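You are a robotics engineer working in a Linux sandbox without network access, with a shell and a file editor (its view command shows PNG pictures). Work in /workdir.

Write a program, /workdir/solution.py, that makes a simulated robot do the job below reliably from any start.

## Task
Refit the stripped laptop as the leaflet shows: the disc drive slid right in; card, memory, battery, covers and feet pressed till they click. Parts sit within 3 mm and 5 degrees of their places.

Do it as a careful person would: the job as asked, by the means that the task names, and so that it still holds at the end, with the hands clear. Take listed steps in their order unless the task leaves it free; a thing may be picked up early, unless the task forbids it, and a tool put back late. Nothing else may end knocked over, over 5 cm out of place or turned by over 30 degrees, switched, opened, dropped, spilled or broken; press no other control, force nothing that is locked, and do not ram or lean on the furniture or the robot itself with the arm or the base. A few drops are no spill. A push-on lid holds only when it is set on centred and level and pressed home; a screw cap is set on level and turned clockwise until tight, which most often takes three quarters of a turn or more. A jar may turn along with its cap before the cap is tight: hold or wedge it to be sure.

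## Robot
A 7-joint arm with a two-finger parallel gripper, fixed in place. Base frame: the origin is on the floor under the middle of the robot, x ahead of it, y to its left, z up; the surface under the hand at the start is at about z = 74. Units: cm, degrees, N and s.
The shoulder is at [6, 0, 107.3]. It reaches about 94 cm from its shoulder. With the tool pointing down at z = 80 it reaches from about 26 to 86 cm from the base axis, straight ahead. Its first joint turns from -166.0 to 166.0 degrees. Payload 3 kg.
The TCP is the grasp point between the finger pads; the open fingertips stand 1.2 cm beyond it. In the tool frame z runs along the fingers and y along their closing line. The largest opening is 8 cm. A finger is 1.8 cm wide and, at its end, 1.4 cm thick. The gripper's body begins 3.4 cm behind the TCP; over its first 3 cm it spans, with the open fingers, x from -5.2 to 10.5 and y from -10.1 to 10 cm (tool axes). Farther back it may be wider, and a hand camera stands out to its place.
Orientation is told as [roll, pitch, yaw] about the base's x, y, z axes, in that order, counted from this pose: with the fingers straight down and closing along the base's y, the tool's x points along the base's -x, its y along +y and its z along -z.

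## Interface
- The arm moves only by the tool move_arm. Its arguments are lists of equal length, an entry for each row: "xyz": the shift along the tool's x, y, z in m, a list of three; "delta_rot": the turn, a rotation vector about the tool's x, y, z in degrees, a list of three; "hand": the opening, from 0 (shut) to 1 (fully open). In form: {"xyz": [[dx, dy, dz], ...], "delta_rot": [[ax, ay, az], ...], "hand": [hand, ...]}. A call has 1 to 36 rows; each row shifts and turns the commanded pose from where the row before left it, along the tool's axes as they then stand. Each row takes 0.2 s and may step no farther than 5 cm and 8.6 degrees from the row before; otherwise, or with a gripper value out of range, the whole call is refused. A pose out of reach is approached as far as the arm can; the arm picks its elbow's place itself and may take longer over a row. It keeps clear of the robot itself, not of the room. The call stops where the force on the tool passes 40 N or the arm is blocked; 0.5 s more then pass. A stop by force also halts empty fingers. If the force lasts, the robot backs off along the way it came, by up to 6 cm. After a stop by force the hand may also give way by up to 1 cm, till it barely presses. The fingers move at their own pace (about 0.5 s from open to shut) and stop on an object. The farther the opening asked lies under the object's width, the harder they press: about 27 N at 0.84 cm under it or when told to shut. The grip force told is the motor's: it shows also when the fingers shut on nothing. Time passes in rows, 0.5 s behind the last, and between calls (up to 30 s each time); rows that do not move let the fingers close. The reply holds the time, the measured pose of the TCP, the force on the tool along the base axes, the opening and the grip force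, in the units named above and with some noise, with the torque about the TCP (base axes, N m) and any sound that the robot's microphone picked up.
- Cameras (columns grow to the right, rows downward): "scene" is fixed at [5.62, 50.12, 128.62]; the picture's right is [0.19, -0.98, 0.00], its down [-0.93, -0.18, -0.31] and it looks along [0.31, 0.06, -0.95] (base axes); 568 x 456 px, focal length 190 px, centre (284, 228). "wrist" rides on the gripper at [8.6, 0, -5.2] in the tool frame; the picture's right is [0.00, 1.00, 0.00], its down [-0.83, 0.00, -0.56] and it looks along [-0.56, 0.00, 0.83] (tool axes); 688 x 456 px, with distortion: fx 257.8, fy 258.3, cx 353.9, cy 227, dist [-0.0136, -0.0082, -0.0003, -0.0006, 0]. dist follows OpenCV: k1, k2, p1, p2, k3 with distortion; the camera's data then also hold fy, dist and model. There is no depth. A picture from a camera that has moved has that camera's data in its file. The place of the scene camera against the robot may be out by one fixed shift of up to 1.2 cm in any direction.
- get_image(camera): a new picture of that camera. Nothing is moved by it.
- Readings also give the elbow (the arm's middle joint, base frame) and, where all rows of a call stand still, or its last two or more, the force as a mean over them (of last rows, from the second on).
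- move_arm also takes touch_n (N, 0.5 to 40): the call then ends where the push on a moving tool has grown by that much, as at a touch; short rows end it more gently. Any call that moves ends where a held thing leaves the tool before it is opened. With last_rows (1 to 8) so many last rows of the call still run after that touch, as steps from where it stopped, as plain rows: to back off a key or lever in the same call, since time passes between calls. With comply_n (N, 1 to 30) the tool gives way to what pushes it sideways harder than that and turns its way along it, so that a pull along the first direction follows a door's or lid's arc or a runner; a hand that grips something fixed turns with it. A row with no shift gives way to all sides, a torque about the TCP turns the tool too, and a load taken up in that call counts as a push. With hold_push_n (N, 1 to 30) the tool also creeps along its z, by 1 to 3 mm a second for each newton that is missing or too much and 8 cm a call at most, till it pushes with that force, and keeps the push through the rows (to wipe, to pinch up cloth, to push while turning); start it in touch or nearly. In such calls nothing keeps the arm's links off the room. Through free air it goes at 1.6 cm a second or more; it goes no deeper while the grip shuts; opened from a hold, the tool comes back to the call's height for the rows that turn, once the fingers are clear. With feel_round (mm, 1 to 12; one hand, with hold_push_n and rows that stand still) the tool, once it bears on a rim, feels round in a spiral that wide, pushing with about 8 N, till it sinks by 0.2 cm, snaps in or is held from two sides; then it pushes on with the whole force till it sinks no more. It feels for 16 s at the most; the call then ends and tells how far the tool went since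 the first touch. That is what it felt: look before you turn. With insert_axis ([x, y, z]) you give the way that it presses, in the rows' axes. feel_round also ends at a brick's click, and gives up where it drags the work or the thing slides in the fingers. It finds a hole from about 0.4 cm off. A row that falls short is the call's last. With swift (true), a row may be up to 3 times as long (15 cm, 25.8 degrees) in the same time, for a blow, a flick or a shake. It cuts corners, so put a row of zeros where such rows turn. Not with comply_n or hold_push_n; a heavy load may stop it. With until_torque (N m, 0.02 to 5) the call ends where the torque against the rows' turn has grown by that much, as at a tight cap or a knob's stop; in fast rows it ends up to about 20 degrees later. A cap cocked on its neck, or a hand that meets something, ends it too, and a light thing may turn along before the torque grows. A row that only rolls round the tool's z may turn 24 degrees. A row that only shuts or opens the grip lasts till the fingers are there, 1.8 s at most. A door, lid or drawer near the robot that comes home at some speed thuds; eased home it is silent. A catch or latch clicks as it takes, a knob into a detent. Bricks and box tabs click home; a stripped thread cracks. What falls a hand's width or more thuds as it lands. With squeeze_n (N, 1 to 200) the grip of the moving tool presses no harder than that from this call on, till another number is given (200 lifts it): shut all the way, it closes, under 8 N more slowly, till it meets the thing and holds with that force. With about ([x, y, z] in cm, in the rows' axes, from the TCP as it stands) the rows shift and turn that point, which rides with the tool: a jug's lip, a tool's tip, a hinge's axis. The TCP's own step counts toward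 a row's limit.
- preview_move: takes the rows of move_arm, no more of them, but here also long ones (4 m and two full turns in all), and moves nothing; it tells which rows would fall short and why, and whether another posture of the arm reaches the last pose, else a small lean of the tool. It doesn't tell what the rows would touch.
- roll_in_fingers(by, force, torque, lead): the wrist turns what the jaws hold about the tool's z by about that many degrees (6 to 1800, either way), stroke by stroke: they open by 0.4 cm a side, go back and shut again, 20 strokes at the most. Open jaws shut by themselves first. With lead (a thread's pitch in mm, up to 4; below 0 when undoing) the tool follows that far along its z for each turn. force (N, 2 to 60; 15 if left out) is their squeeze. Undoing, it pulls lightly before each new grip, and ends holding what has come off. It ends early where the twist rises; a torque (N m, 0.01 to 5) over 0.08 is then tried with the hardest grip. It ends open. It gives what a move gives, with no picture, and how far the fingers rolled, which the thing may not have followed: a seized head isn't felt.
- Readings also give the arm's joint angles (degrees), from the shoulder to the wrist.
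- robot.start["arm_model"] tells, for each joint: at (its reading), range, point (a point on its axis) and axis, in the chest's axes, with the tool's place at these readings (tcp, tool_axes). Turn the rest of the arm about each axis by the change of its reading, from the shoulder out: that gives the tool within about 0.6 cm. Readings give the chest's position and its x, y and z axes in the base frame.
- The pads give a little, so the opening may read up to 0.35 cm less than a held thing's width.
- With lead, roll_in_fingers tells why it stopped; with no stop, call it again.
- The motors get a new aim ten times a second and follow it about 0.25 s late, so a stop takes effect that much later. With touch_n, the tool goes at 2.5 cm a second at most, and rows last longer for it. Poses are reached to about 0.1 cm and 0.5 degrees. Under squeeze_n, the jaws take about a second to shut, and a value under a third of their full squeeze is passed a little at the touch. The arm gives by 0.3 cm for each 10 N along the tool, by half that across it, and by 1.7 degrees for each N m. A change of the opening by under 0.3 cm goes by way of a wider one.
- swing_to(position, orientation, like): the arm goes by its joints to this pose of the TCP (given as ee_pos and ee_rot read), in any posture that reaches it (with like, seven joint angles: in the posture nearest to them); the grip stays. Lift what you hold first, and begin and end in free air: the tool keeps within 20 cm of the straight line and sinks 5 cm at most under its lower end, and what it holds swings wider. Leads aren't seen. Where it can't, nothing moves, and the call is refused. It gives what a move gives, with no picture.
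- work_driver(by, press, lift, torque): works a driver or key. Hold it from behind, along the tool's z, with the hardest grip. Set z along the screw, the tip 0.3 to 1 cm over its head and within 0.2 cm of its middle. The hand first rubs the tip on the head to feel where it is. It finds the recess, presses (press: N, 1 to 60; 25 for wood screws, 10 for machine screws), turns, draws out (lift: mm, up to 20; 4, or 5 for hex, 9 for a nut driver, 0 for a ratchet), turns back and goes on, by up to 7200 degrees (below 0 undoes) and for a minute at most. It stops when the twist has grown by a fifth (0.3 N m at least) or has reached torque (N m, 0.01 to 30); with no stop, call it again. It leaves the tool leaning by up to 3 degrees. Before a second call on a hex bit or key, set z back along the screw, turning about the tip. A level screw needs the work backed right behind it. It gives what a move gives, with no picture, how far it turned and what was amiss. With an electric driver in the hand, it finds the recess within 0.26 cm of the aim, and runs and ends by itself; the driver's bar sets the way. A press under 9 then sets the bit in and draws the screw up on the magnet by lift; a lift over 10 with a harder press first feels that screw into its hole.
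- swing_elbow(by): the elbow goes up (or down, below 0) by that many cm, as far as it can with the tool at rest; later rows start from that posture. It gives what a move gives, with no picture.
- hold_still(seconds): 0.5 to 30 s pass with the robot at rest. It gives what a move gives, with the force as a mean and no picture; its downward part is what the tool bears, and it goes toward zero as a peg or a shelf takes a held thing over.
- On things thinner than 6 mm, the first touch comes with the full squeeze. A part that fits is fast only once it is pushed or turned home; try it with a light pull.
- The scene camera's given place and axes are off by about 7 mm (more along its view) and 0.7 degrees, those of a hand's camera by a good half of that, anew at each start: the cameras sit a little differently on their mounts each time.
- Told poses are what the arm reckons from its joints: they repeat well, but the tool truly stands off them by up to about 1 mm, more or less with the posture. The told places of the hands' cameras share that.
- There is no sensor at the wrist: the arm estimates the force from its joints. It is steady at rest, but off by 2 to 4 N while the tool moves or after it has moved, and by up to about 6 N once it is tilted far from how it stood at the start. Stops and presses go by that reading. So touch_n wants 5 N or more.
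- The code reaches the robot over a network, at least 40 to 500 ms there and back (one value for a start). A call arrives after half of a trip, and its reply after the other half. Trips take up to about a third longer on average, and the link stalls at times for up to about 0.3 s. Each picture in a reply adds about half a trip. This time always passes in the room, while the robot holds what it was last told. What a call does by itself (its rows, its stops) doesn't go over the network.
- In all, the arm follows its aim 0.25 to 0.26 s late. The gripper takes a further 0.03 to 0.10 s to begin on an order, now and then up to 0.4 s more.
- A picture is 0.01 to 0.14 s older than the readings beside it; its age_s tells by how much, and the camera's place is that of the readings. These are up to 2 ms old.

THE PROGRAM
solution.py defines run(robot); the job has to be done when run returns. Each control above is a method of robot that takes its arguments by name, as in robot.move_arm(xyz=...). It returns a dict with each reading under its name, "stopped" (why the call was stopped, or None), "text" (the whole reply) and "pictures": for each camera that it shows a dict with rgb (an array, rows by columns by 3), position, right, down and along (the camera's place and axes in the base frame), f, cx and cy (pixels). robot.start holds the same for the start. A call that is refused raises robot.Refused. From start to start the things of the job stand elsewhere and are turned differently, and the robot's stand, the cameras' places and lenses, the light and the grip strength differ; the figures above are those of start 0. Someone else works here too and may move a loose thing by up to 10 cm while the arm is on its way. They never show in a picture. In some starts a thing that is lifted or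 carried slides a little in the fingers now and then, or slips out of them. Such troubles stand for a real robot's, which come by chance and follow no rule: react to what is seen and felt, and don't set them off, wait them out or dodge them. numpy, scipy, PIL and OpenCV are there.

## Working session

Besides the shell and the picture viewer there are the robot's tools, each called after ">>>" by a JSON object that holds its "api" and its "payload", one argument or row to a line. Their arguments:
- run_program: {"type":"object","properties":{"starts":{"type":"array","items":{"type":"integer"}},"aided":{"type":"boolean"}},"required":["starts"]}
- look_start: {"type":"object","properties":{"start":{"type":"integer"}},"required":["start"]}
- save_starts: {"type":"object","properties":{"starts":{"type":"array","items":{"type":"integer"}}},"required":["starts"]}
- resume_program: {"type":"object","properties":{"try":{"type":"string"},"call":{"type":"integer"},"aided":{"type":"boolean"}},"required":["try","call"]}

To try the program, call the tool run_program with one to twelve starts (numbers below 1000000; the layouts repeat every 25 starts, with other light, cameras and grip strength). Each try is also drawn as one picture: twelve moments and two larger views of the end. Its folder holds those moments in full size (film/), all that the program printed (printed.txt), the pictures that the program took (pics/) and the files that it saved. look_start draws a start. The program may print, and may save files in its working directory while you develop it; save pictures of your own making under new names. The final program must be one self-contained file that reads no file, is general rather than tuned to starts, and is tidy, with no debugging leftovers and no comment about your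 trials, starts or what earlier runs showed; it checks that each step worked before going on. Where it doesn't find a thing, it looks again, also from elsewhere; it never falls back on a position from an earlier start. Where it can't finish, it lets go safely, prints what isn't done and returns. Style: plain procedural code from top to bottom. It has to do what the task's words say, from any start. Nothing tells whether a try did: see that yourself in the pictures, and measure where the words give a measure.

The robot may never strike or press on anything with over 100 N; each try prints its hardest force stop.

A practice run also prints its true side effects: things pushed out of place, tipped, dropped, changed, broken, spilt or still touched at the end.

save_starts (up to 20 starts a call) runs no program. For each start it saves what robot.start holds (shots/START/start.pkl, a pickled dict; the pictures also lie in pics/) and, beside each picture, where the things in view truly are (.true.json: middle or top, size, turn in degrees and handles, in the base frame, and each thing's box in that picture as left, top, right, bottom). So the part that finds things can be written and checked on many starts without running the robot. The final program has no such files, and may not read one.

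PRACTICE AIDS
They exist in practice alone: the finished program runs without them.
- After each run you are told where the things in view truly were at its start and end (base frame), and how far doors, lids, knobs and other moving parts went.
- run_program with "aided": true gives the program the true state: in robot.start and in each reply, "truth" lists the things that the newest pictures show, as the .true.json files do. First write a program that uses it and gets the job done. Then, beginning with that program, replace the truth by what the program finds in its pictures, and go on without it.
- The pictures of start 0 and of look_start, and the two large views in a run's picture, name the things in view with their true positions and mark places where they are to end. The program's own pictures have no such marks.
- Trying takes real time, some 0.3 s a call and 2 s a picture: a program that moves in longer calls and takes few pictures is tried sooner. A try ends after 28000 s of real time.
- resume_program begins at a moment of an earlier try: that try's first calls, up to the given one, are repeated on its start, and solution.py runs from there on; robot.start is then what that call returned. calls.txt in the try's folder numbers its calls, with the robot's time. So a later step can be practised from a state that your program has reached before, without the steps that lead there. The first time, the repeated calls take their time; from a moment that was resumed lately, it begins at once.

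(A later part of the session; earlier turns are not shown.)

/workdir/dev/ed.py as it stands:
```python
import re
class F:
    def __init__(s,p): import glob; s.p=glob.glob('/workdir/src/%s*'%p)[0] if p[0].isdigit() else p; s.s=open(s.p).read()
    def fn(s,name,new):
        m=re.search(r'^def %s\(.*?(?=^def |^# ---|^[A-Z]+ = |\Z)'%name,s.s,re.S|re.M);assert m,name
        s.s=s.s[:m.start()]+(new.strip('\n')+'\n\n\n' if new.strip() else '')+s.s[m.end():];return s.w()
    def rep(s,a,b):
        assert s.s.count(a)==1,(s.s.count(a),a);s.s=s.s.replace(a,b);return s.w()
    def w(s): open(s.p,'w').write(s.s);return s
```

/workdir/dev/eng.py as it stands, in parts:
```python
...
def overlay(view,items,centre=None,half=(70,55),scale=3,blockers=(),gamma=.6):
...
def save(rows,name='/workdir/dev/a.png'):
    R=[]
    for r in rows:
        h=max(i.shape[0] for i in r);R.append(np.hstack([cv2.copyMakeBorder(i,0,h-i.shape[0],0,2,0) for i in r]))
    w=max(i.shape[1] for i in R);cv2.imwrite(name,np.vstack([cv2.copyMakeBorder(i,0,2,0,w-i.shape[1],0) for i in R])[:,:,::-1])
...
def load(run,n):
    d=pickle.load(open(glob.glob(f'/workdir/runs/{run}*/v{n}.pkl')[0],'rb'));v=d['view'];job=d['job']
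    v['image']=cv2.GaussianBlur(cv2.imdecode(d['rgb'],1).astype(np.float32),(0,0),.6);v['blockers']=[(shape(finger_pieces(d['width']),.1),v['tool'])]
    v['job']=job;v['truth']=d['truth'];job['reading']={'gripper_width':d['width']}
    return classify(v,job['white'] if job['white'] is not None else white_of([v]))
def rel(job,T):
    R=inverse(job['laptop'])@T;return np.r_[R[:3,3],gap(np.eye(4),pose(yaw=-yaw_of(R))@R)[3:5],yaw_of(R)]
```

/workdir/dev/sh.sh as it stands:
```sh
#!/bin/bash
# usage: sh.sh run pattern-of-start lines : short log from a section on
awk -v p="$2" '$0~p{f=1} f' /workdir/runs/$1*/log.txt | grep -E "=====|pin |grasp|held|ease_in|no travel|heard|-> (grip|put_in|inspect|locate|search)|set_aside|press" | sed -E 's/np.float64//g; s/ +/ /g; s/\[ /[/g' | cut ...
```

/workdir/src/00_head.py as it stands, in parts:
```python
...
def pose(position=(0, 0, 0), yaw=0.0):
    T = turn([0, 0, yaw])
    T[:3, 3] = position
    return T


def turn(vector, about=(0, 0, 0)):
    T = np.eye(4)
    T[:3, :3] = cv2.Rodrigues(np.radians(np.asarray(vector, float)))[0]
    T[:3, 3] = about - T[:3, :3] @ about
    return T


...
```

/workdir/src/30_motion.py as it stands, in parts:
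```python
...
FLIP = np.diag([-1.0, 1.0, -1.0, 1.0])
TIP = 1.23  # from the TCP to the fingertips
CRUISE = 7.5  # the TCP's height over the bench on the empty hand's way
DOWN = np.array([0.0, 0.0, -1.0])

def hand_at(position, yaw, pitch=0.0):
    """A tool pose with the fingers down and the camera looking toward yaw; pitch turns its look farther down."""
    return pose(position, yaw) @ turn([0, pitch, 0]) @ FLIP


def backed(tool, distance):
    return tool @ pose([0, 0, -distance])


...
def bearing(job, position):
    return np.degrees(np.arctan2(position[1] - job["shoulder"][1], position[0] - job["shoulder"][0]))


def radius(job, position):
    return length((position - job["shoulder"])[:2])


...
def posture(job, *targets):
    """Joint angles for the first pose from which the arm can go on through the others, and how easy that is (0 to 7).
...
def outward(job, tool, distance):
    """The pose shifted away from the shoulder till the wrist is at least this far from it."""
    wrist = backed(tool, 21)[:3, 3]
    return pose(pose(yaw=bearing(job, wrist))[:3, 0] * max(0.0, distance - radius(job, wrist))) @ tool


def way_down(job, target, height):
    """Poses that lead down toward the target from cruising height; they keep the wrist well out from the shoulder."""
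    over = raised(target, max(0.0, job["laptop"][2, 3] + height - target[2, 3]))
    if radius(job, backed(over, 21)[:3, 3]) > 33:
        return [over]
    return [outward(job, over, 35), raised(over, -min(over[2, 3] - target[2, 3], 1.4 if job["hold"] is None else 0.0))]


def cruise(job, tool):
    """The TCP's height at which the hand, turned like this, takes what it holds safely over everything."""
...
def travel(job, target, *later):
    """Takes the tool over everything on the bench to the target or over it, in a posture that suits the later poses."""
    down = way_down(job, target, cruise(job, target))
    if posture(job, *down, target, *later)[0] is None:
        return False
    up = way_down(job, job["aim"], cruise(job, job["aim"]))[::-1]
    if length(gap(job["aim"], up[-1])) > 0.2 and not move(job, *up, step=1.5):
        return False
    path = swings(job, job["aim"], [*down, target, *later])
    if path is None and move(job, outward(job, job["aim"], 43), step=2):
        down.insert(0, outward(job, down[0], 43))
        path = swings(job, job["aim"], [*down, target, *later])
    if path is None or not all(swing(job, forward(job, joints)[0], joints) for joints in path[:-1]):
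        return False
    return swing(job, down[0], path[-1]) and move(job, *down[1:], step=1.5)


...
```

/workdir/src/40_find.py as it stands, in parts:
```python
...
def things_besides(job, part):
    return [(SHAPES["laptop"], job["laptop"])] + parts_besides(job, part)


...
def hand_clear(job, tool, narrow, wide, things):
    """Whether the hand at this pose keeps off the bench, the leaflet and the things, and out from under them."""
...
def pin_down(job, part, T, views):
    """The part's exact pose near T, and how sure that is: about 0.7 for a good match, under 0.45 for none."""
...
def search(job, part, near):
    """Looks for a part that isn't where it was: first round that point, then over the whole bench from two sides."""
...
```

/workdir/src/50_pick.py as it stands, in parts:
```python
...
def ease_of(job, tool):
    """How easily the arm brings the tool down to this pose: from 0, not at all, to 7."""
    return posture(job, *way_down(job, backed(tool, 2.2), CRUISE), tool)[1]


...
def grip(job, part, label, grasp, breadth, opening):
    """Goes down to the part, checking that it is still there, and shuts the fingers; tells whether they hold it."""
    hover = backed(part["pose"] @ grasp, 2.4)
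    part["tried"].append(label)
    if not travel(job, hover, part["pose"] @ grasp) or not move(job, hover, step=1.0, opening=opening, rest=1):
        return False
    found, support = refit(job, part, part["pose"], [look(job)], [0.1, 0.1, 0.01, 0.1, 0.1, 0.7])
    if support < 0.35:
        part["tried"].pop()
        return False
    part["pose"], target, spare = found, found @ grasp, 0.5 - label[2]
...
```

>>> {"api": "run_program", "payload": {
  "starts": [125,128,129,132,139,141,144,145,149,126,135,138],
  "aided": true
}}

```text
start 125: the program ran to its end; ended at 1304 s after 798 calls; force stops 0; side effects: none; picture: runs/036_start125/film.png
truly, at the start (base frame, cm): laptop processor middle [29.7, 22.6, 75.5], turned -56.0 degrees; heat pipe middle [9.5, 80.6, 75.9], turned -45.0 degrees; laptop fan middle [34.5, 16.8, 75.8], turned -45.0 degrees; small solid-state disk middle [45.9, 18.7, 75.7], turned 45.0 degrees; slim disc drive middle [-4.0, 62.6, 76.2], turned -45.0 degrees; wireless card middle [40.7, 12.2, 75.3], turned -48.0 degrees; laptop memory stick middle [36.0, 29.2, 75.4], turned -57.0 degrees; laptop memory stick middle [40.8, 25.2, 75.4], turned -33.0 degrees; long battery pack middle [-15.9, 78.2, 75.2], turned 130.0 degrees; vented bay cover middle [5.2, 72.0, 75.8], turned -49.0 degrees; plain bay cover middle [51.4, 35.6, 75.8], turned -45.0 degrees; push-in foot middle [59.0, 57.1, 74.8], turned 179.0 degrees; push-in foot middle [37.5, 5.7, 74.7], turned -64.0 degrees; stripped laptop middle [20.9, 47.7, 75.6], turned -45.0 degrees
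truly, at the end (base frame, cm): slim disc drive middle [10.8, 52.6, 76.1], turned -45.0 degrees; long battery pack middle [27.2, 54.0, 76.4], turned -45.0 degrees; vented bay cover middle [26.2, 43.8, 77.5], turned -45.0 degrees; plain bay cover middle [20.4, 38.0, 77.5], turned -45.0 degrees; push-in foot middle [36.5, 44.2, 77.5], turned 134.0 degrees; push-in foot middle [-4.8, 60.7, 76.7], turned 108.0 degrees; stripped laptop middle [20.7, 47.6, 75.6], turned -45.0 degrees; leaflet middle [42.2, 77.5, 87.3], turned -45.0 degrees
2 heat pipe 110 OK grip slid#130[0.26, -0.25, -0.54] slid#157[-0.36, 0.15, -0.91] put_ insp:0.04,-0.02,0.06,0.57,0.02,-0.86
12 foot 612 FAILED grip:False grip put_:False set_ grip put_ insp:0.05,0.08,-0.06,2.7,-0.24,-0.21 pres insp:-0.03,0.07,-0.06,2.9,0.4,0.06 grip:False grip put_:False set_ grip:False
fitted 12 clicks 7 calls 798 t 1302.9 real 1295 L [20.64 47.61 74.05] -45.70

start 128: the program ran to its end; ended at 1100 s after 684 calls; force stops 0; side effects: none; picture: runs/036_start128/film.png
truly, at the start (base frame, cm): laptop processor middle [46.8, 25.2, 74.5], turned -43.0 degrees; heat pipe middle [23.7, 80.6, 75.9], turned -45.0 degrees; laptop fan middle [48.6, 16.8, 75.8], turned -45.0 degrees; small solid-state disk middle [60.2, 18.8, 75.7], turned 44.0 degrees; slim disc drive middle [10.2, 62.6, 76.2], turned -45.0 degrees; wireless card middle [53.0, 12.3, 75.2], turned -45.0 degrees; laptop memory stick middle [51.5, 31.0, 75.4], turned -40.0 degrees; laptop memory stick middle [56.8, 27.2, 75.2], turned -40.0 degrees; long battery pack middle [5.5, 78.0, 75.2], turned 51.0 degrees; vented bay cover middle [18.9, 71.3, 75.8], turned -44.0 degrees; plain bay cover middle [65.5, 35.6, 75.8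], turned -45.0 degrees; push-in foot middle [72.1, 46.0, 74.8], turned 136.0 degrees; push-in foot middle [36.9, 25.4, 74.8], turned 56.0 degrees; stripped laptop middle [35.0, 47.7, 75.6], turned -45.0 degrees
truly, at the end (base frame, cm): slim disc drive middle [24.8, 52.8, 76.1], turned -45.0 degrees; long battery pack middle [41.2, 54.3, 76.4], turned -45.0 degrees; vented bay cover middle [40.3, 44.1, 77.5], turned -45.0 degrees; plain bay cover middle [34.5, 38.3, 77.5], turned -45.0 degrees; push-in foot middle [50.6, 44.5, 77.5], turned 135.0 degrees; push-in foot middle [31.5, 63.7, 77.5], turned 135.0 degrees; stripped laptop middle [34.8, 47.9, 75.6], turned -45.0 degrees; leaflet middle [59.4, 74.7, 87.3], turned -50.0 degrees
1 fan 77 OK grip slid#99[0.32, 0.32, 3.18] put_ insp:0.01,0.06,0.01,-0.36,0.27,0.8
10 battery 488 OK grip SLIP#509 put_:False sear grip put_ grip put_ insp:-0,0.02,0.56,-0.34,-0.3,-0.16 snap pres
fitted 13 clicks 8 calls 684 t 1099.7 real 1140 L [34.79 47.92 74.14] -45.19

start 129: the program ran to its end; ended at 944 s after 645 calls; force stops 0; side effects: none; picture: runs/036_start129/film.png
truly, at the start (base frame, cm): laptop processor middle [43.6, 15.8, 75.5], turned -50.0 degrees; heat pipe middle [23.7, 73.6, 75.9], turned -45.0 degrees; laptop fan middle [49.4, 9.9, 75.8], turned -41.0 degrees; small solid-state disk middle [60.0, 11.7, 75.7], turned 45.0 degrees; slim disc drive middle [10.2, 55.6, 76.2], turned -45.0 degrees; wireless card middle [54.0, 4.5, 75.5], turned -45.0 degrees; laptop memory stick middle [49.8, 20.9, 75.4], turned -30.0 degrees; laptop memory stick middle [55.6, 18.1, 75.4], turned -47.0 degrees; long battery pack middle [-2.6, 69.1, 75.2], turned -150.0 degrees; vented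 bay cover middle [19.4, 65.0, 75.8], turned -45.0 degrees; plain bay cover middle [65.5, 28.5, 75.8], turned -45.0 degrees; push-in foot middle [55.7, 27.4, 75.1], turned -50.0 degrees; push-in foot middle [57.3, 41.5, 74.8], turned 179.0 degrees; stripped laptop middle [35.0, 40.7, 75.6], turned -45.0 degrees; leaflet middle [58.3, 67.4, 87.3], turned -51.0 degrees
truly, at the end (base frame, cm): slim disc drive middle [24.7, 45.8, 76.1], turned -45.0 degrees; long battery pack middle [41.2, 47.3, 76.4], turned -45.0 degrees; vented bay cover middle [40.2, 37.0, 77.5], turned -45.0 degrees; plain bay cover middle [34.3, 31.3, 77.5], turned -45.0 degrees; push-in foot middle [31.4, 56.7, 77.5], turned 135.0 degrees; push-in foot middle [50.4, 37.5, 77.5], turned 135.0 degrees; stripped laptop middle [34.7, 40.9, 75.6], turned -45.0 degrees; leaflet middle [58.3, 67.4, 87.3], turned -51.0 degrees
fitted 13 clicks 8 calls 645 t 944.0 real 1054 L [34.61 40.82 74.04] -45.33

start 132: the program ran to its end; ended at 1172 s after 690 calls; force stops 0; side effects: none; picture: runs/036_start132/film.png
truly, at the start (base frame, cm): laptop processor middle [44.3, 21.1, 75.3], turned -47.0 degrees; heat pipe middle [23.7, 80.6, 75.9], turned -45.0 degrees; laptop fan middle [48.6, 16.8, 75.8], turned -45.0 degrees; small solid-state disk middle [60.0, 18.7, 75.7], turned 45.0 degrees; slim disc drive middle [7.0, 62.3, 76.2], turned 116.0 degrees; wireless card middle [54.4, 11.1, 75.5], turned -46.0 degrees; laptop memory stick middle [50.3, 28.8, 75.4], turned -54.0 degrees; laptop memory stick middle [54.6, 24.2, 75.4], turned -45.0 degrees; long battery pack middle [-3.0, 77.4, 75.2], turned -164.0 degrees; vented bay cover middle [20.1, 73.0, 75.8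], turned -46.0 degrees; plain bay cover middle [64.9, 35.1, 75.8], turned -42.0 degrees; push-in foot middle [56.2, 32.8, 75.1], turned -46.0 degrees; push-in foot middle [30.8, 28.6, 74.8], turned -161.0 degrees; stripped laptop middle [35.0, 47.7, 75.6], turned -45.0 degrees
truly, at the end (base frame, cm): slim disc drive middle [24.9, 52.8, 76.1], turned -45.0 degrees; long battery pack middle [41.3, 54.3, 76.3], turned -45.0 degrees; vented bay cover middle [40.3, 44.1, 77.5], turned -45.0 degrees; plain bay cover middle [34.5, 38.3, 77.5], turned -45.0 degrees; push-in foot middle [31.5, 63.7, 77.5], turned 135.0 degrees; push-in foot middle [50.6, 44.5, 77.5], turned -45.0 degrees; stripped laptop middle [34.8, 47.9, 75.6], turned -45.0 degrees; leaflet middle [59.5, 68.7, 87.3], turned -42.0 degrees
fitted 13 clicks 8 calls 690 t 1170.8 real 1167 L [34.86 48.09 74.02] -45.00

start 139: the program ran to its end; ended at 907 s after 682 calls; force stops 5, the hardest at 40 N; side effects: none; picture: runs/036_start139/film.png
truly, at the start (base frame, cm): laptop processor middle [13.6, -30.2, 75.2], turned -142.0 degrees; heat pipe middle [73.6, -9.5, 75.9], turned -135.0 degrees; laptop fan middle [9.8, -34.5, 75.8], turned -135.0 degrees; small solid-state disk middle [11.7, -45.9, 75.7], turned -45.0 degrees; slim disc drive middle [52.2, 6.6, 76.2], turned 117.0 degrees; wireless card middle [4.6, -39.1, 75.5], turned -136.0 degrees; laptop memory stick middle [21.3, -34.7, 75.4], turned -141.0 degrees; laptop memory stick middle [16.2, -40.0, 75.4], turned -123.0 degrees; long battery pack middle [71.1, 20.8, 74.9], turned -29.0 degrees; vented bay cover middle [65.0, -5.3, 75.8], turned -135.0 degrees; plain bay cover middle [28.5, -51.4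, 75.8], turned -135.0 degrees; push-in foot middle [47.8, -36.5, 74.8], turned -96.0 degrees; push-in foot middle [0.0, -42.1, 74.8], turned 147.0 degrees; stripped laptop middle [40.7, -20.9, 75.6], turned -135.0 degrees
truly, at the end (base frame, cm): slim disc drive middle [45.6, -10.8, 76.1], turned -135.0 degrees; long battery pack middle [47.1, -27.2, 76.4], turned -135.0 degrees; vented bay cover middle [36.9, -26.2, 77.5], turned -135.0 degrees; plain bay cover middle [31.1, -20.4, 77.5], turned -135.0 degrees; push-in foot middle [37.3, -36.5, 77.5], turned -135.0 degrees; push-in foot middle [56.5, -17.5, 77.5], turned -135.0 degrees; stripped laptop middle [40.7, -20.7, 75.6], turned -135.0 degrees; leaflet middle [66.8, -42.3, 87.3], turned -130.0 degrees
7 drive 335 OK FORCE#349 FORCE#350 FORCE#351 line FORCE#368 FORCE#369 line star push
fitted 13 clicks 8 calls 682 t 907.2 real 1030 L [ 40.65 -20.76  74.1 ] -135.19

start 141: the program ran to its end; ended at 977 s after 735 calls; force stops 0; side effects: none; picture: runs/036_start141/film.png
truly, at the start (base frame, cm): laptop processor middle [35.3, -10.0, 74.5], turned -88.0 degrees; heat pipe middle [58.8, 45.3, 75.9], turned -90.0 degrees; laptop fan middle [31.3, -17.5, 75.8], turned -90.0 degrees; small solid-state disk middle [40.7, -24.2, 75.7], turned 0.0 degrees; slim disc drive middle [36.5, 42.1, 76.2], turned -90.0 degrees; wireless card middle [30.9, -23.7, 75.2], turned -89.0 degrees; laptop memory stick middle [42.4, -10.2, 75.4], turned -92.0 degrees; laptop memory stick middle [40.1, -16.4, 75.4], turned -96.0 degrees; long battery pack middle [44.7, 65.1, 74.9], turned 0.0 degrees; vented bay cover middle [49.7, 42.2, 75.8], turned -90.0 degrees; plain bay cover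 middle [56.5, -16.2, 75.8], turned -90.0 degrees; push-in foot middle [63.6, 20.2, 74.8], turned -32.0 degrees; push-in foot middle [49.0, -19.8, 75.1], turned -176.0 degrees; stripped laptop middle [43.5, 14.0, 75.6], turned -90.0 degrees; leaflet middle [78.1, 13.4, 87.3], turned -93.0 degrees
truly, at the end (base frame, cm): slim disc drive middle [39.8, 24.7, 76.1], turned -90.0 degrees; long battery pack middle [52.5, 14.1, 76.4], turned -90.0 degrees; vented bay cover middle [44.6, 7.6, 77.5], turned -90.0 degrees; plain bay cover middle [36.4, 7.6, 77.5], turned -90.0 degrees; push-in foot middle [52.1, 0.6, 77.5], turned 88.0 degrees; push-in foot middle [52.3, 27.6, 77.5], turned -90.0 degrees; stripped laptop middle [43.4, 14.2, 75.6], turned -90.0 degrees; leaflet middle [78.1, 13.4, 87.3], turned -93.0 degrees
3 card 169 OK grip SLIP#193 put_:False sear grip put_ insp:0.06,0.07,0.1,1.4,-2.5,-1.1 snap pres
10 battery 537 OK sear grip put_ grip put_ insp:0.01,-0.01,0.61,-0.55,0.08,-0.07 snap pres
fitted 13 clicks 8 calls 735 t 976.4 real 1165 L [43.33 14.05 74.02] -90.32

start 144: the program ran to its end; ended at 1120 s after 830 calls; force stops 1, the hardest at 40 N; side effects: none; picture: runs/036_start144/film.png
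truly, at the start (base frame, cm): laptop processor middle [44.2, 20.9, 75.3], turned -43.0 degrees; heat pipe middle [23.7, 80.6, 75.9], turned -45.0 degrees; laptop fan middle [49.0, 16.9, 75.8], turned -49.0 degrees; small solid-state disk middle [60.0, 18.7, 75.7], turned 45.0 degrees; slim disc drive middle [5.2, 66.2, 75.9], turned -139.0 degrees; wireless card middle [53.4, 11.4, 75.5], turned -47.0 degrees; laptop memory stick middle [50.0, 28.8, 75.4], turned -45.0 degrees; laptop memory stick middle [56.0, 26.7, 75.4], turned -32.0 degrees; long battery pack middle [-5.4, 76.6, 75.1], turned 66.0 degrees; vented bay cover middle [19.4, 72.1, 75.8], turned -45.0 degrees; plain bay cover middle [64.9, 35.1, 75.8], turned -45.0 degrees; push-in foot middle [74.5, 22.2, 74.8], turned -173.0 degrees; push-in foot middle [53.8, 35.5, 75.1], turned 74.0 degrees
truly, at the end (base frame, cm): slim disc drive middle [24.9, 52.7, 76.1], turned -45.0 degrees; long battery pack middle [41.3, 54.2, 76.4], turned -45.0 degrees; vented bay cover middle [40.4, 44.0, 77.5], turned -45.0 degrees; plain bay cover middle [34.5, 38.2, 77.5], turned -45.0 degrees; push-in foot middle [50.6, 44.4, 77.5], turned -46.0 degrees; push-in foot middle [31.6, 63.6, 77.5], turned 135.0 degrees; stripped laptop middle [34.9, 47.8, 75.6], turned -45.0 degrees; leaflet middle [61.0, 74.6, 87.3], turned -47.0 degrees
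5 memory 242 OK grip slid#264[-0.06, 0.54, -1.88] put_ insp:-0.03,0.03,0.13,0.17,0.21,-0.09 snap pres
7 drive 321 OK line line line line star push
10 battery 520 OK grip put_ grip put_ insp:0.01,0.04,0.64,-0.1,-0.12,0.02 FORCE#614 pres insp:0.03,0.14,0.01,-1,-0.02,-0.13 pres insp:-0.01,0.89,0.01,-0.99,-0.04,0 grip put_ insp:0.01,-0.01,0.59,-0.76,-1.5,-0.12 snap
fitted 13 clicks 8 calls 830 t 1120.1 real 1293 L [34.83 47.72 73.93] -45.34

start 145: the program ran to its end; ended at 1315 s after 898 calls; force stops 0; side effects: none; picture: runs/036_start145/film.png
truly, at the start (base frame, cm): laptop processor middle [51.1, 22.6, 75.5], turned -39.0 degrees; heat pipe middle [30.7, 80.6, 75.9], turned -45.0 degrees; laptop fan middle [55.7, 16.8, 75.8], turned -45.0 degrees; small solid-state disk middle [66.7, 19.1, 75.7], turned 48.0 degrees; slim disc drive middle [15.0, 58.4, 76.2], turned 38.0 degrees; wireless card middle [61.6, 11.4, 75.5], turned -42.0 degrees; laptop memory stick middle [57.7, 28.9, 75.4], turned -42.0 degrees; laptop memory stick middle [65.7, 27.7, 75.0], turned -49.0 degrees; long battery pack middle [9.4, 73.3, 75.2], turned 45.0 degrees; vented bay cover middle [26.5, 72.1, 75.8], turned -45.0 degrees; plain bay cover middle [72.6, 35.6, 75.8], turned -45.0 degrees; push-in foot middle [68.2, 10.6, 74.8], turned -22.0 degrees; push-in foot middle [54.2, 63.1, 74.8], turned -95.0 degrees; stripped laptop middle [42.1, 47.7, 75.6], turned -45.0 degrees
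truly, at the end (base frame, cm): slim disc drive middle [31.9, 52.9, 76.1], turned -46.0 degrees; long battery pack middle [48.2, 54.3, 76.5], turned -46.0 degrees; vented bay cover middle [47.2, 44.0, 77.5], turned -46.0 degrees; plain bay cover middle [41.4, 38.3, 77.5], turned -46.0 degrees; push-in foot middle [68.2, 10.6, 74.8], turned -22.0 degrees; push-in foot middle [60.9, 59.2, 74.8], turned -93.0 degrees; stripped laptop middle [41.8, 47.9, 75.6], turned -46.0 degrees; leaflet middle [71.1, 66.3, 87.3], turned -48.0 degrees
2 heat pipe 108 OK grip put_:False set_ grip SLIP#162 sear grip put_ insp:0.04,-0.01,0.11,0.56,-0.22,-0.43
6 disk 345 OK grip SLIP#364 put_:False sear grip SLIP#393 put_:False sear grip:False grip:False sear grip put_ insp:0.03,0.01,0.03,-0.14,-0.16,-0.04
10 battery 637 OK grip put_ grip SLIP#698 sear grip put_ insp:0,0.03,0.63,-0.48,-0.29,-0.21 snap pres
11 foot 758 FAILED grip:False sear
fitted 11 clicks 6 calls 898 t 1314.8 real 1425 L [41.8  47.89 74.01] -45.58

start 149: the program ran to its end; ended at 1087 s after 744 calls; force stops 1, the hardest at 40 N; side effects: none; picture: runs/036_start149/film.png
truly, at the start (base frame, cm): laptop processor middle [39.5, 26.2, 75.5], turned -46.0 degrees; heat pipe middle [20.1, 84.2, 75.9], turned -45.0 degrees; laptop fan middle [45.0, 21.0, 75.8], turned -43.0 degrees; small solid-state disk middle [56.5, 22.3, 75.7], turned 45.0 degrees; slim disc drive middle [6.6, 61.3, 76.2], turned 135.0 degrees; wireless card middle [50.5, 15.5, 75.5], turned -37.0 degrees; laptop memory stick middle [45.7, 31.3, 75.4], turned -37.0 degrees; laptop memory stick middle [53.2, 30.2, 75.3], turned -37.0 degrees; long battery pack middle [-5.5, 76.9, 75.2], turned -177.0 degrees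; vented bay cover middle [15.9, 75.6, 75.8], turned -45.0 degrees; plain bay cover middle [62.0, 39.1, 75.8], turned -45.0 degrees; push-in foot middle [55.7, 50.3, 74.8], turned -95.0 degrees; push-in foot middle [65.3, 47.9, 74.8], turned -29.0 degrees; stripped laptop middle [31.5, 51.3, 75.6], turned -45.0 degrees
truly, at the end (base frame, cm): slim disc drive middle [21.4, 56.3, 76.1], turned -45.0 degrees; long battery pack middle [37.7, 57.7, 76.5], turned -45.0 degrees; vented bay cover middle [36.8, 47.6, 77.5], turned -45.0 degrees; plain bay cover middle [31.0, 41.8, 77.5], turned -45.0 degrees; push-in foot middle [52.3, 54.3, 74.8], turned -95.0 degrees; push-in foot middle [47.1, 48.0, 77.5], turned 135.0 degrees; stripped laptop middle [31.3, 51.4, 75.6], turned -45.0 degrees; leaflet middle [52.6, 75.7, 87.3], turned -50.0 degrees
7 drive 316 OK FORCE#333 line line line star push
12 foot 631 FAILED grip:False sear
fitted 12 clicks 7 calls 744 t 1087.2 real 1112 L [31.36 51.4  74.05] -45.22

start 126: the program ran to its end; ended at 900 s after 666 calls; force stops 0; side effects: none; picture: runs/036_start126/film.png
truly, at the start (base frame, cm): laptop processor middle [13.9, -30.1, 75.3], turned -133.0 degrees; heat pipe middle [73.6, -9.5, 75.9], turned -135.0 degrees; laptop fan middle [9.8, -34.5, 75.8], turned -135.0 degrees; small solid-state disk middle [12.1, -45.8, 75.7], turned -47.0 degrees; slim disc drive middle [52.9, 6.2, 76.2], turned -116.0 degrees; wireless card middle [5.0, -38.6, 75.2], turned -121.0 degrees; laptop memory stick middle [21.0, -34.6, 75.4], turned -135.0 degrees; laptop memory stick middle [16.1, -39.5, 75.4], turned -137.0 degrees; long battery pack middle [70.9, 18.5, 75.1], turned -24.0 degrees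; vented bay cover middle [65.0, -5.3, 75.8], turned -135.0 degrees; plain bay cover middle [28.5, -51.4, 75.8], turned -135.0 degrees; push-in foot middle [42.4, -42.1, 74.8], turned 29.0 degrees; push-in foot middle [50.0, -34.8, 74.8], turned 157.0 degrees; leaflet middle [57.5, -54.7, 87.3], turned -127.0 degrees
truly, at the end (base frame, cm): slim disc drive middle [45.6, -10.8, 76.1], turned -135.0 degrees; long battery pack middle [47.0, -27.1, 76.3], turned -136.0 degrees; vented bay cover middle [36.8, -26.1, 77.5], turned -136.0 degrees; plain bay cover middle [31.0, -20.3, 77.5], turned -135.0 degrees; push-in foot middle [56.4, -17.5, 77.5], turned 45.0 degrees; push-in foot middle [37.2, -36.4, 77.5], turned 45.0 degrees; stripped laptop middle [40.6, -20.7, 75.6], turned -135.0 degrees; leaflet middle [57.5, -54.7, 87.3], turned -127.0 degrees
fitted 13 clicks 8 calls 666 t 899.8 real 1031 L [ 40.59 -20.72  74.1 ] -135.58

start 135: the program ran to its end; ended at 910 s after 663 calls; force stops 0; side effects: none; picture: runs/036_start135/film.png
truly, at the start (base frame, cm): laptop processor middle [40.4, 18.5, 75.5], turned -53.0 degrees; heat pipe middle [20.1, 77.1, 75.9], turned -45.0 degrees; laptop fan middle [45.1, 13.3, 75.8], turned -45.0 degrees; small solid-state disk middle [56.5, 15.2, 75.7], turned 45.0 degrees; slim disc drive middle [3.0, 57.9, 76.2], turned -137.0 degrees; wireless card middle [51.9, 10.2, 74.5], turned -30.0 degrees; laptop memory stick middle [47.4, 26.8, 75.4], turned -46.0 degrees; laptop memory stick middle [51.1, 20.6, 75.4], turned -45.0 degrees; long battery pack middle [-7.3, 74.8, 75.1], turned -160.0 degrees; vented bay cover middle [15.8, 68.9, 75.8], turned -48.0 degrees; plain bay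 cover middle [62.0, 32.0, 75.8], turned -45.0 degrees; push-in foot middle [50.0, 52.7, 74.8], turned -64.0 degrees; push-in foot middle [55.6, 46.4, 74.8], turned -53.0 degrees; stripped laptop middle [31.5, 44.2, 75.6], turned -45.0 degrees
truly, at the end (base frame, cm): slim disc drive middle [21.3, 49.2, 76.1], turned -45.0 degrees; long battery pack middle [37.7, 50.6, 76.4], turned -45.0 degrees; vented bay cover middle [36.7, 40.4, 77.5], turned -45.0 degrees; plain bay cover middle [30.9, 34.6, 77.5], turned -45.0 degrees; push-in foot middle [47.0, 40.8, 77.5], turned -45.0 degrees; push-in foot middle [28.0, 60.0, 77.5], turned -46.0 degrees; stripped laptop middle [31.3, 44.3, 75.6], turned -45.0 degrees; leaflet middle [62.3, 62.6, 87.3], turned -35.0 degrees
fitted 13 clicks 8 calls 663 t 909.7 real 1005 L [31.15 44.29 74.  ] -45.08

start 138: the program crashed; ended at 3315 s after 1628 calls; force stops 0; side effects: none; picture: runs/036_start138/film.png
truly, at the start (base frame, cm): laptop processor middle [47.4, 10.8, 75.5], turned -35.0 degrees; heat pipe middle [27.2, 70.0, 75.9], turned -45.0 degrees; laptop fan middle [52.1, 6.5, 75.8], turned -42.0 degrees; small solid-state disk middle [63.6, 8.1, 75.7], turned 45.0 degrees; slim disc drive middle [13.7, 52.0, 76.2], turned -45.0 degrees; wireless card middle [56.0, 2.6, 74.5], turned -49.0 degrees; laptop memory stick middle [56.2, 19.7, 75.3], turned -58.0 degrees; laptop memory stick middle [59.3, 14.2, 75.4], turned -46.0 degrees; long battery pack middle [8.6, 66.2, 75.2], turned 43.0 degrees; vented bay cover middle [23.8, 61.8, 75.8], turned -45.0 degrees; plain bay cover middle [69.1, 25.0, 75.8], turned -45.0 degrees; push-in foot middle [39.9, 58.2, 74.8], turned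 149.0 degrees; push-in foot middle [70.3, 13.8, 75.1], turned 80.0 degrees
truly, at the end (base frame, cm): slim disc drive middle [28.5, 42.1, 76.1], turned -45.0 degrees; long battery pack middle [44.8, 43.5, 76.4], turned -45.0 degrees; vented bay cover middle [43.9, 33.3, 77.5], turned -45.0 degrees; plain bay cover middle [38.0, 27.5, 77.5], turned -45.0 degrees; push-in foot middle [54.1, 33.7, 77.5], turned 135.0 degrees; push-in foot middle [70.3, 13.8, 75.1], turned 80.0 degrees; stripped laptop middle [38.4, 37.1, 75.6], turned -45.0 degrees
2 heat pipe 109 OK grip put_ insp:0.23,-0.02,0.63,3.9,-2.2,-4.4 pres insp:0.04,0.02,0.09,1.4,-1.5,-1.8 pres insp:-0.03,-0.01,0.08,0.25,0.04,-0.11
time limit
```

```bash
cd /workdir && for r in 145:11 149:12; do echo "## $r"; grep -A13 "^parts" runs/036_start${r%:*}/log.txt | grep foot; awk -v p="===== ${r#*:}" '$0~p{f=1} f' runs/036_start${r%:*}/log.txt | grep -E "pin |grasp|no travel|-> (grip|locate|search|refit)|^ *survey" | sed -E 's/np.float64//g; s/ +/ /g; s/\[ /[/g' | awk '/pin /{split($0,a,"\\],");if(a[2]+0<0.4)next} {print}' | cut -c1-120 | head -34; done
```

```text
## 145:11
   foot [ -2.21  19.38   0.04  -0.33  -0.07 129.15] 
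   foot [  44.68   -7.8     0.11   -0.25    0.05 -157.23]
 pin foot ([-2.12 19.53 -0.02 -0.39 -0.28 131.37],0.74) (v763,v768)
-> locate True
grasp ((0, (0.0), (0.0)), '[-1.84 19.19 2.06 0.4 20.28 -48.56]', 3.2, 'lift', (0.0))
 -> refit ([-2.12 19.53 -0.02 0.39 0.28 -48.63],0.01)
-> grip False
 pin foot ([5.34 21.52 0.02 -0.23 -0.09 135.06],0.72) (v821,v824)
 -> search True
 pin foot ([5.36 21.54 -0.01 -0.56 -0.33 133.25],0.71) (v829,v834)
-> locate True
grasp None
 pin foot ([5.33 21.54 -0.04 -0.69 -0.42 133.42],0.69) (v839,v844)
-> locate True
grasp None
 pin foot ([5.36 21.55 -0.05 -0.32 -0.24 133.35],0.71) (v849,v854)
-> locate True
grasp None
 pin foot ([5.34 21.56 -0.05 -0.61 -0.43 133.49],0.70) (v859,v864)
-> locate True
grasp None
 pin foot ([5.36 21.57 -0.06 -0.82 -0.61 133.45],0.70) (v869,v874)
-> locate True
grasp None
 pin foot ([5.36 21.56 -0.04 -0.96 -0.68 133.65],0.69) (v879,v884)
-> locate True
grasp None
 pin foot ([5.36 21.56 -0.04 -1.12 -0.82 133.81],0.70) (v889,v894)
-> locate True
grasp None
## 149:12
   foot [  26.34   21.63   -0.13   -0.39    0.25 -162.73] 
   foot [ 17.86  16.49  -0.07  -0.38   0.07 128.02]
 pin foot ([17.9 16.45 -0.03 -0.17 -0.05 131.9 ],0.69) (v636,v641)
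-> locate True
grasp ((0, (0.0), (0.0)), '[17.9 16.45 1.82 -0.17 -0.05 131.9 ]', 3.2, 'lift', (0.0))
 -> refit ([17.9 16.45 -0.03 0.17 0.05 -48.1 ],0.00)
-> grip False
 pin foot ([12.68 16.72 0.12 -0.12 -0.16 132.76],0.78) (v663,v668)
 -> search True
 pin foot ([12.64 16.75 -0.05 -0.34 -0.15 130.4 ],0.71) (v674,v679)
-> locate True
grasp None
 pin foot ([12.65 16.77 -0.06 -0.75 -0.18 130.31],0.73) (v684,v689)
-> locate True
grasp None
 pin foot ([12.65 16.75 -0.02 -1. -0.25 130.54],0.73) (v694,v699)
-> locate True
grasp None
 pin foot ([12.65 16.76 -0.03 -1.19 -0.33 130.29],0.71) (v704,v709)
-> locate True
grasp None
 pin foot ([12.66 16.77 -0.03 -1.43 -0.4 130.61],0.74) (v714,v719)
-> locate True
grasp None
 pin foot ([12.65 16.77 -0.02 -1.64 -0.45 130.81],0.74) (v724,v729)
-> locate True
grasp None
 pin foot ([12.66 16.78 -0.06 -1.72 -0.51 130.15],0.73) (v734,v739)
-> locate True
grasp None
```

```bash
cd /workdir && for r in 138:12; do echo "## $r"; grep -A13 "^parts" runs/036_start${r%:*}/log.txt | grep foot; awk -v p="===== ${r#*:}" '$0~p{f=1} f' runs/036_start${r%:*}/log.txt | grep -E "pin |grasp|no travel|-> (grip|locate|search|refit)|^ *survey" | sed -E 's/np.float64//g; s/ +/ /g; s/\[ /[/g' | awk '/pin /{split($0,a,"\\],");if(a[2]+0<0.4)next} {print}' | cut -c1-120 | head -30; done; dev/sh.sh 036_start125 "===== 12" 70 | grep -v locate
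```

```text
## 138:12
   foot [ -13.89   15.92    0.     -0.46    0.09 -165.03] 
   foot [ 38.96   5.83   0.32  -0.48   0.03 124.52]
 pin foot ([39.06 6.12 0.22 -0.84 0.03 124.56],0.52) (v668,v671)
 pin foot ([39.02 6.09 0.25 -0.07 -0.07 125.56],0.56) (v675,v678)
 pin foot ([39.34 6.32 0.37 -0.04 0.07 126.99],0.46) (v675,v678)
 pin foot ([38.91 6.02 1.14 0.03 0.08 125.41],0.43) (v675,v678)
 pin foot ([38.85 5.99 1.36 0. 0.05 125.18],0.43) (v675,v678)
 pin foot ([39.13 6.2 1.37 0. 0.02 125.14],0.42) (v675,v678)
 survey -25
 pin foot ([39.02 6.12 0.24 -0.43 -0.03 125.34],0.67) 
 pin foot ([-2.2 -24.51 0.06 0.04 0.01 42.63],0.44) 
 pin foot ([16.01 -10.48 3.13 0.17 -0.06 91.02],0.48) 
 pin foot ([16.02 -10.08 3.17 0.34 0.05 90.1 ],0.52) 
 pin foot ([-3.61 -9.62 3.19 0.28 0. 90.03],0.40) 
 pin foot ([-2.18 -1.03 4.43 -0.31 89.98 89.64],0.43) 
 pin foot ([-7.62 -8.77 4.4 0.01 89.99 99.31],0.49) 
 pin foot ([2.88 5.07 3.22 -0.05 -0.01 179.63],0.45) 
 pin foot ([-10.97 0.98 3.07 -0.22 -0.03 -179.71],0.40) 
 pin foot ([-2.18 -4.37 4.25 -0.47 89.88 89.94],0.42) 
 survey 25
 pin foot ([-32.94 -20.6 1. 0.18 90.14 -179.18],0.52) 
 pin foot ([39.03 6.11 0.29 -0.35 -0.2 125.46],0.63) 
 pin foot ([38.81 6.44 0.27 -0.21 -0.05 126.42],0.44) 
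 pin foot ([-8.37 7.34 3. 0. 0.01 -89.41],0.44) 
 pin foot ([-33.18 -19.47 2.72 -0.02 90.03 -172.69],0.40) 
 pin foot ([-33.16 -19.53 2.67 0.01 90.09 -173.88],0.41) 
 pin foot ([-7.64 9.58 3.23 -0.01 -0.08 -178.85],0.47) 
 pin foot ([0.14 -24.76 1.39 0.08 0.01 -145.69],0.43) 
 pin foot ([0.46 -24.38 1.38 -0.1 -0.04 45.43],0.44) 
 pin foot ([39.02 5.4 1.24 0.03 -0.02 122.09],0.44) 
 pin foot ([23.81 -22.61 1.34 -0.02 -0. 137.37],0.41) 
 pin foot ([24.42 -22.35 2.71 -0.13 90. 147.29],0.40) 
===== 12 foot call 612
 pin foot ([41.67 -17.52 -0.17 0.04 -0.07 161.94],0.61) (v619,v622)
grasp ((0, (0.0), (0.0)), '[41.67 -17.52 1.68 -0.04 0.07 -18.06]', 3.2, 'lift', (0.0))
 ease_in [41.6 -17.57 1.68 -0.04 0.07 -18.09] ((1.2549109020472997),) left 0.01
-> grip False
 pin foot ([41.39 -18.37 0.64 90.04 -0.08 163.18],0.62) (v641,v644)
grasp ((1, (0.0), (0.0)), '[42. -16.34 1.54 0.06 43.04 73.15]', 4.2, 'lift', None)
 ease_in [41.96 -16.35 1.54 0.06 43.04 73.03] ((1.390383477766406),) left 0.22
-> grip True
held [-0.84 0.05 -2.37 0.48 46.38 -0. ] yaw -90.8 s 0.61 at [41.27 -18.35 2.67 -89.55 -0.5 -17.73] v659 True
-> put_in False
set_aside foot
 ease_in [-27.17 -9.73 4.1 -0.45 -30.38 90.73] (0.55,) left 0.04
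-> set_aside None
 pin foot ([-27.16 -9.12 1.44 0.07 0.08 -178.53],0.63) (v674,v677)
grasp ((0, (0.0), (0.0)), '[-27.17 -9.11 3.29 0.07 0.08 -178.53]', 3.2, 'lift', (0.0))
 ease_in [-27.18 -9.09 3.29 0.07 0.08 -178.59] ((0.8),) left 0.12
-> grip True
held [-0.05 0.02 -1.98 -0.13 2.09 -0. ] yaw 179.9 s 0.49 at [-27.11 -9.01 3.42 -0.08 -2.27 1.31] v689 True
 held [-0.05 0.02 -1.98 -0.16 3.19 0. ] yaw 179.9 s 0.72 at [-13.57 8.71 5.67 0.02 -1.13 0.06] v692 True
 held [-0.07 0.03 -1.97 -0.18 3.64 -0. ] yaw 179.8 s 0.61 at [-13.53 8.8 3.62 -0.06 -0.63 -0.28] v694 True
 ease_in [-13.44 8.84 4.69 0.18 -3.64 -179.83] (0.8, (-0.28)) left -0.01
-> put_in True
 pin foot ([-13.45 8.82 2.67 0.18 -0.08 0.37],0.53) (v706,v709)
-> inspect [0.05 0.08 -0.06 2.68 -0.24 -0.21]
press foot 0.45
 ease_in [-13.45 8.88 5.53 0. 0. 180. ] (0.5, -0.45, 0.45) left -0.09
-> press None
 pin foot ([-13.52 8.8 2.67 0.16 -0.05 0.44],0.50) (v727,v730)
-> inspect [-0.03 0.07 -0.06 2.89 0.4 0.06]
 pin foot ([-13.52 8.82 4.25 -2.91 -0.48 178.65],0.64) (v733,v736)
grasp ((1, (0.0), (0.0)), '[-13.49 9.69 4.81 0.53 44.09 88.86]', 4.2, 'lift', None)
 no travel [-13.44 11.36 6.54 0.53 44.09 88.86] None [82.3, 35.2, -1.5, 98.8, -5.9, 53.4, -34.8]
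-> grip False
 pin foot ([-13.53 8.82 4.23 -2.95 -0.55 179.64],0.67) (v739,v742)
grasp ((0, (0.0), (0.25)), '[-14.42 8.79 5.01 -3.3 46.4 178.36]', 3.2, 'lift', None)
 ease_in [-14.45 8.76 5.01 -3.3 46.4 178.51] ((0.675),) left -0.00
-> grip True
held [-0.1 -0. -1.18 0.28 132.71 -0. ] yaw 179.8 s 0.88 at [-13.55 8.81 6.26 3. 0.68 -0.31] v753 True
-> put_in False
set_aside foot
 ease_in [-25.95 -9.73 3.89 -0.09 -34.71 150.02] (0.55,) left 0.05
-> set_aside None
 pin foot ([-26.43 -9.48 2.64 -0.05 89.61 152.99],0.55) (v779,v782)
grasp None
 pin foot ([-26.42 -9.48 2.66 0.3 89.34 153.27],0.58) (v785,v788)
grasp ((0, (0.0), (0.0)), '[-28.3 -8.52 3.58 0.21 42.34 153.16]', 3.2, 'lift', (1.0))
 no travel [-29.74 -7.79 5.35 0.21 42.34 153.16] None [96.8, 33.3, 3.4, 112.1, -3.0, 34.7, -38.1]
-> grip False
 pin foot ([-26.43 -9.47 2.64 0.55 88.98 154.29],0.59) (v791,v794)
grasp ((0, (0.0), (0.0)), '[-28.32 -8.54 3.58 0.39 41.98 154.08]', 3.2, 'lift', (1.0))
 no travel [-29.75 -7.82 5.36 0.39 41.98 154.08] None [96.7, 33.3, 3.4, 112.0, -3.5, 34.8, -37.7]
-> grip False
```

```bash
cd /workdir && grep -h "no travel" runs/03[0-6]*/log.txt | grep None | wc -l; cat > /tmp/a.py <<'E'
exec(open('/workdir/dev/eng.py').read())
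import re
for f in sorted(glob.glob('runs/03[3-6]*/log.txt')):
    n=None
    for l in open(f):
        m=re.findall(r'v(\d+)',l)
        if m: n=int(m[-1])
        m=re.search(r'no travel \[(.*?)\] None (\[.*\])',l)
        if m:
            v=load(f.split('/')[1],n);job=v['job'];x=np.array(m[1].split(),float);q=np.array(eval(m[2]))
            T=job['laptop']@pose(x[:3],x[5])@turn([x[3],x[4],0])@FLIP
            down=way_down(job,T,cruise(job,T));q1,e=posture(job,*down,T,backed(T,-2.4))
            print(f[9:17],n,x,q,None if q1 is None else q1.round(0),'%.1f'%e)
print(job['limits'])
E
python3 /tmp/a.py
```

```text
11
start122 123 [-33.88  14.7    5.08  -2.09  38.01  -0.91] [ 77.8  49.6   2.3  73.9 -11.6  60.2 -62.4] [74. 70.  0. 51. 46. 50. 93.] 5.5
start125 736 [-13.44  11.36   6.54   0.53  44.09  88.86] [ 82.3  35.2  -1.5  98.8  -5.9  53.4 -34.8] None 0.0
start125 788 [-29.74  -7.79   5.35   0.21  42.34 153.16] [ 96.8  33.3   3.4 112.1  -3.   34.7 -38.1] None 0.0
start125 794 [-29.75  -7.82   5.36   0.39  41.98 154.08] [ 96.7  33.3   3.4 112.   -3.5  34.8 -37.7] None 0.0
start128 122 [-33.83  14.61   5.01  -0.74  37.97  -0.48] [ 77.9  50.    2.3  73.2 -11.5  60.6 -62.4] [75. 69.  0. 53. 46. 48. 91.] 6.1
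start144 119 [-33.97  14.64   5.07  -1.98  37.59  -1.01] [ 78.1  49.5   1.8  74.5 -11.4  59.7 -62. ] [74. 69.  0. 52. 46. 49. 93.] 5.9
[[-164.  -99. -164.    6. -164.  -33. -209.]
 [ 164.   99.  164.  174.  164.  179.  119.]]
```

```bash
cd /workdir && python3 - <<'E'
exec(open('dev/ed.py').read())
F('30').fn('outward','''def ranged(job, tool, near, far=np.inf):
    """The pose shifted away from the shoulder or toward it, till the wrist is between these distances from it."""
    wrist = backed(tool, 21)[:3, 3]
    return pose(pose(yaw=bearing(job, wrist))[:3, 0] * (np.clip(radius(job, wrist), near, far) - radius(job, wrist))) @ tool
''')
F('30').rep("outward(job, over, 35)","ranged(job, over, 35)")
F('30').rep('outward(job, job["aim"], 43)','ranged(job, job["aim"], 43, 62)')
F('30').rep('outward(job, down[0], 43)','ranged(job, down[0], 43, 62)')
F('50').rep('''    return posture(job, *way_down(job, backed(tool, 2.2), CRUISE), tool)[1]''','''    hover = backed(tool, HOVER)
    return posture(job, *way_down(job, hover, CRUISE), hover, tool)[1]''')
F('50').rep('hover = backed(part["pose"] @ grasp, 2.4)','hover = backed(part["pose"] @ grasp, HOVER)')
F('30').rep('DOWN = np','HOVER = 2.4  # how far before a grip the hand stops to look\nDOWN = np')
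E
cat > /tmp/a.py <<'E'
exec(open('/workdir/dev/eng.py').read())
rows=[]
for run,i,ns in (('036_start145',11,(829,834)),('036_start149',12,(674,679)),('036_start138',12,(668,671)),('036_start125',12,(619,622))):
    vs=[load(run,k) for k in ns];job=vs[0]['job'];p=job['parts'][i]
    T,s=pin_down(job,p,p['pose'],vs);print(run,rel(job,T),s,'leaflet',rel(job,job['leaflet']),radius(job,T[:3,3]))
    p['pose']=T
    if '4' in run[-3:]:
      for yaw in (0,90,180,270):
        print(yaw,[(pitch,int(hand_clear(job,t,2.4,3.4,[])),int(hand_clear(job,t,2.4,3.4,things_besides(job,p))),round(ease_of(job,t))) for pitch in (-47,-30,-10,0,10,30,47) for t in [T@pose(yaw=yaw)@backed(hand_at([0,0,.62+.9*abs(np.sin(np.radians(pitch)))],0,pitch),TIP)]])
    rows.append([overlay(v,[],T[:3,3],(75,60),2) for v in vs])
save([rows[0]+rows[1],rows[2]+rows[3]])
E
python3 /tmp/a.py
```

```text
036_start145 [  5.36  21.54  -0.01  -0.56  -0.33 133.25] 0.7101351134883944 leaflet [ 6.97 24.79  0.01 63.05  0.03 -3.17] 80.71058724013909
0 [(-47, 0, 0, 7), (-30, 0, 0, 7), (-10, 0, 0, 7), (0, 0, 0, 0), (10, 0, 0, 0), (30, 0, 0, 0), (47, 0, 0, 0)]
90 [(-47, 0, 0, 0), (-30, 0, 0, 0), (-10, 0, 0, 0), (0, 0, 0, 0), (10, 0, 0, 7), (30, 0, 0, 7), (47, 0, 0, 7)]
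180 [(-47, 0, 0, 0), (-30, 0, 0, 0), (-10, 0, 0, 0), (0, 0, 0, 0), (10, 0, 0, 0), (30, 0, 0, 7), (47, 0, 0, 7)]
270 [(-47, 0, 0, 7), (-30, 0, 0, 7), (-10, 0, 0, 7), (0, 0, 0, 0), (10, 0, 0, 0), (30, 0, 0, 0), (47, 0, 0, 0)]
036_start149 [ 12.64  16.75  -0.05  -0.34  -0.15 130.4 ] 0.7085920890061462 leaflet [-3.16 23.2  -0.01 63.01 -0.08 -4.6 ] 71.18582471830807
0 [(-47, 0, 0, 7), (-30, 0, 0, 7), (-10, 0, 0, 7), (0, 0, 0, 7), (10, 0, 0, 7), (30, 0, 0, 0), (47, 0, 0, 0)]
90 [(-47, 0, 0, 0), (-30, 0, 0, 6), (-10, 0, 0, 7), (0, 0, 0, 7), (10, 0, 0, 7), (30, 1, 0, 7), (47, 1, 0, 7)]
180 [(-47, 0, 0, 0), (-30, 0, 0, 0), (-10, 0, 0, 6), (0, 0, 0, 6), (10, 0, 0, 6), (30, 1, 0, 7), (47, 1, 0, 7)]
270 [(-47, 0, 0, 6), (-30, 0, 0, 7), (-10, 0, 0, 7), (0, 0, 0, 7), (10, 0, 0, 7), (30, 0, 0, 6), (47, 0, 0, 0)]
036_start138 [ 39.06   6.12   0.22  -0.84   0.03 124.56] 0.5245300812786158 leaflet [-5.71 20.72 -0.02 63.01  0.05  6.31] 65.72877658345476
036_start125 [ 41.67 -17.52  -0.17   0.04  -0.07 161.94] 0.6143147000657576 leaflet [-6.29 27.37  0.03 63.    0.03  0.27] 31.97268257645339
```

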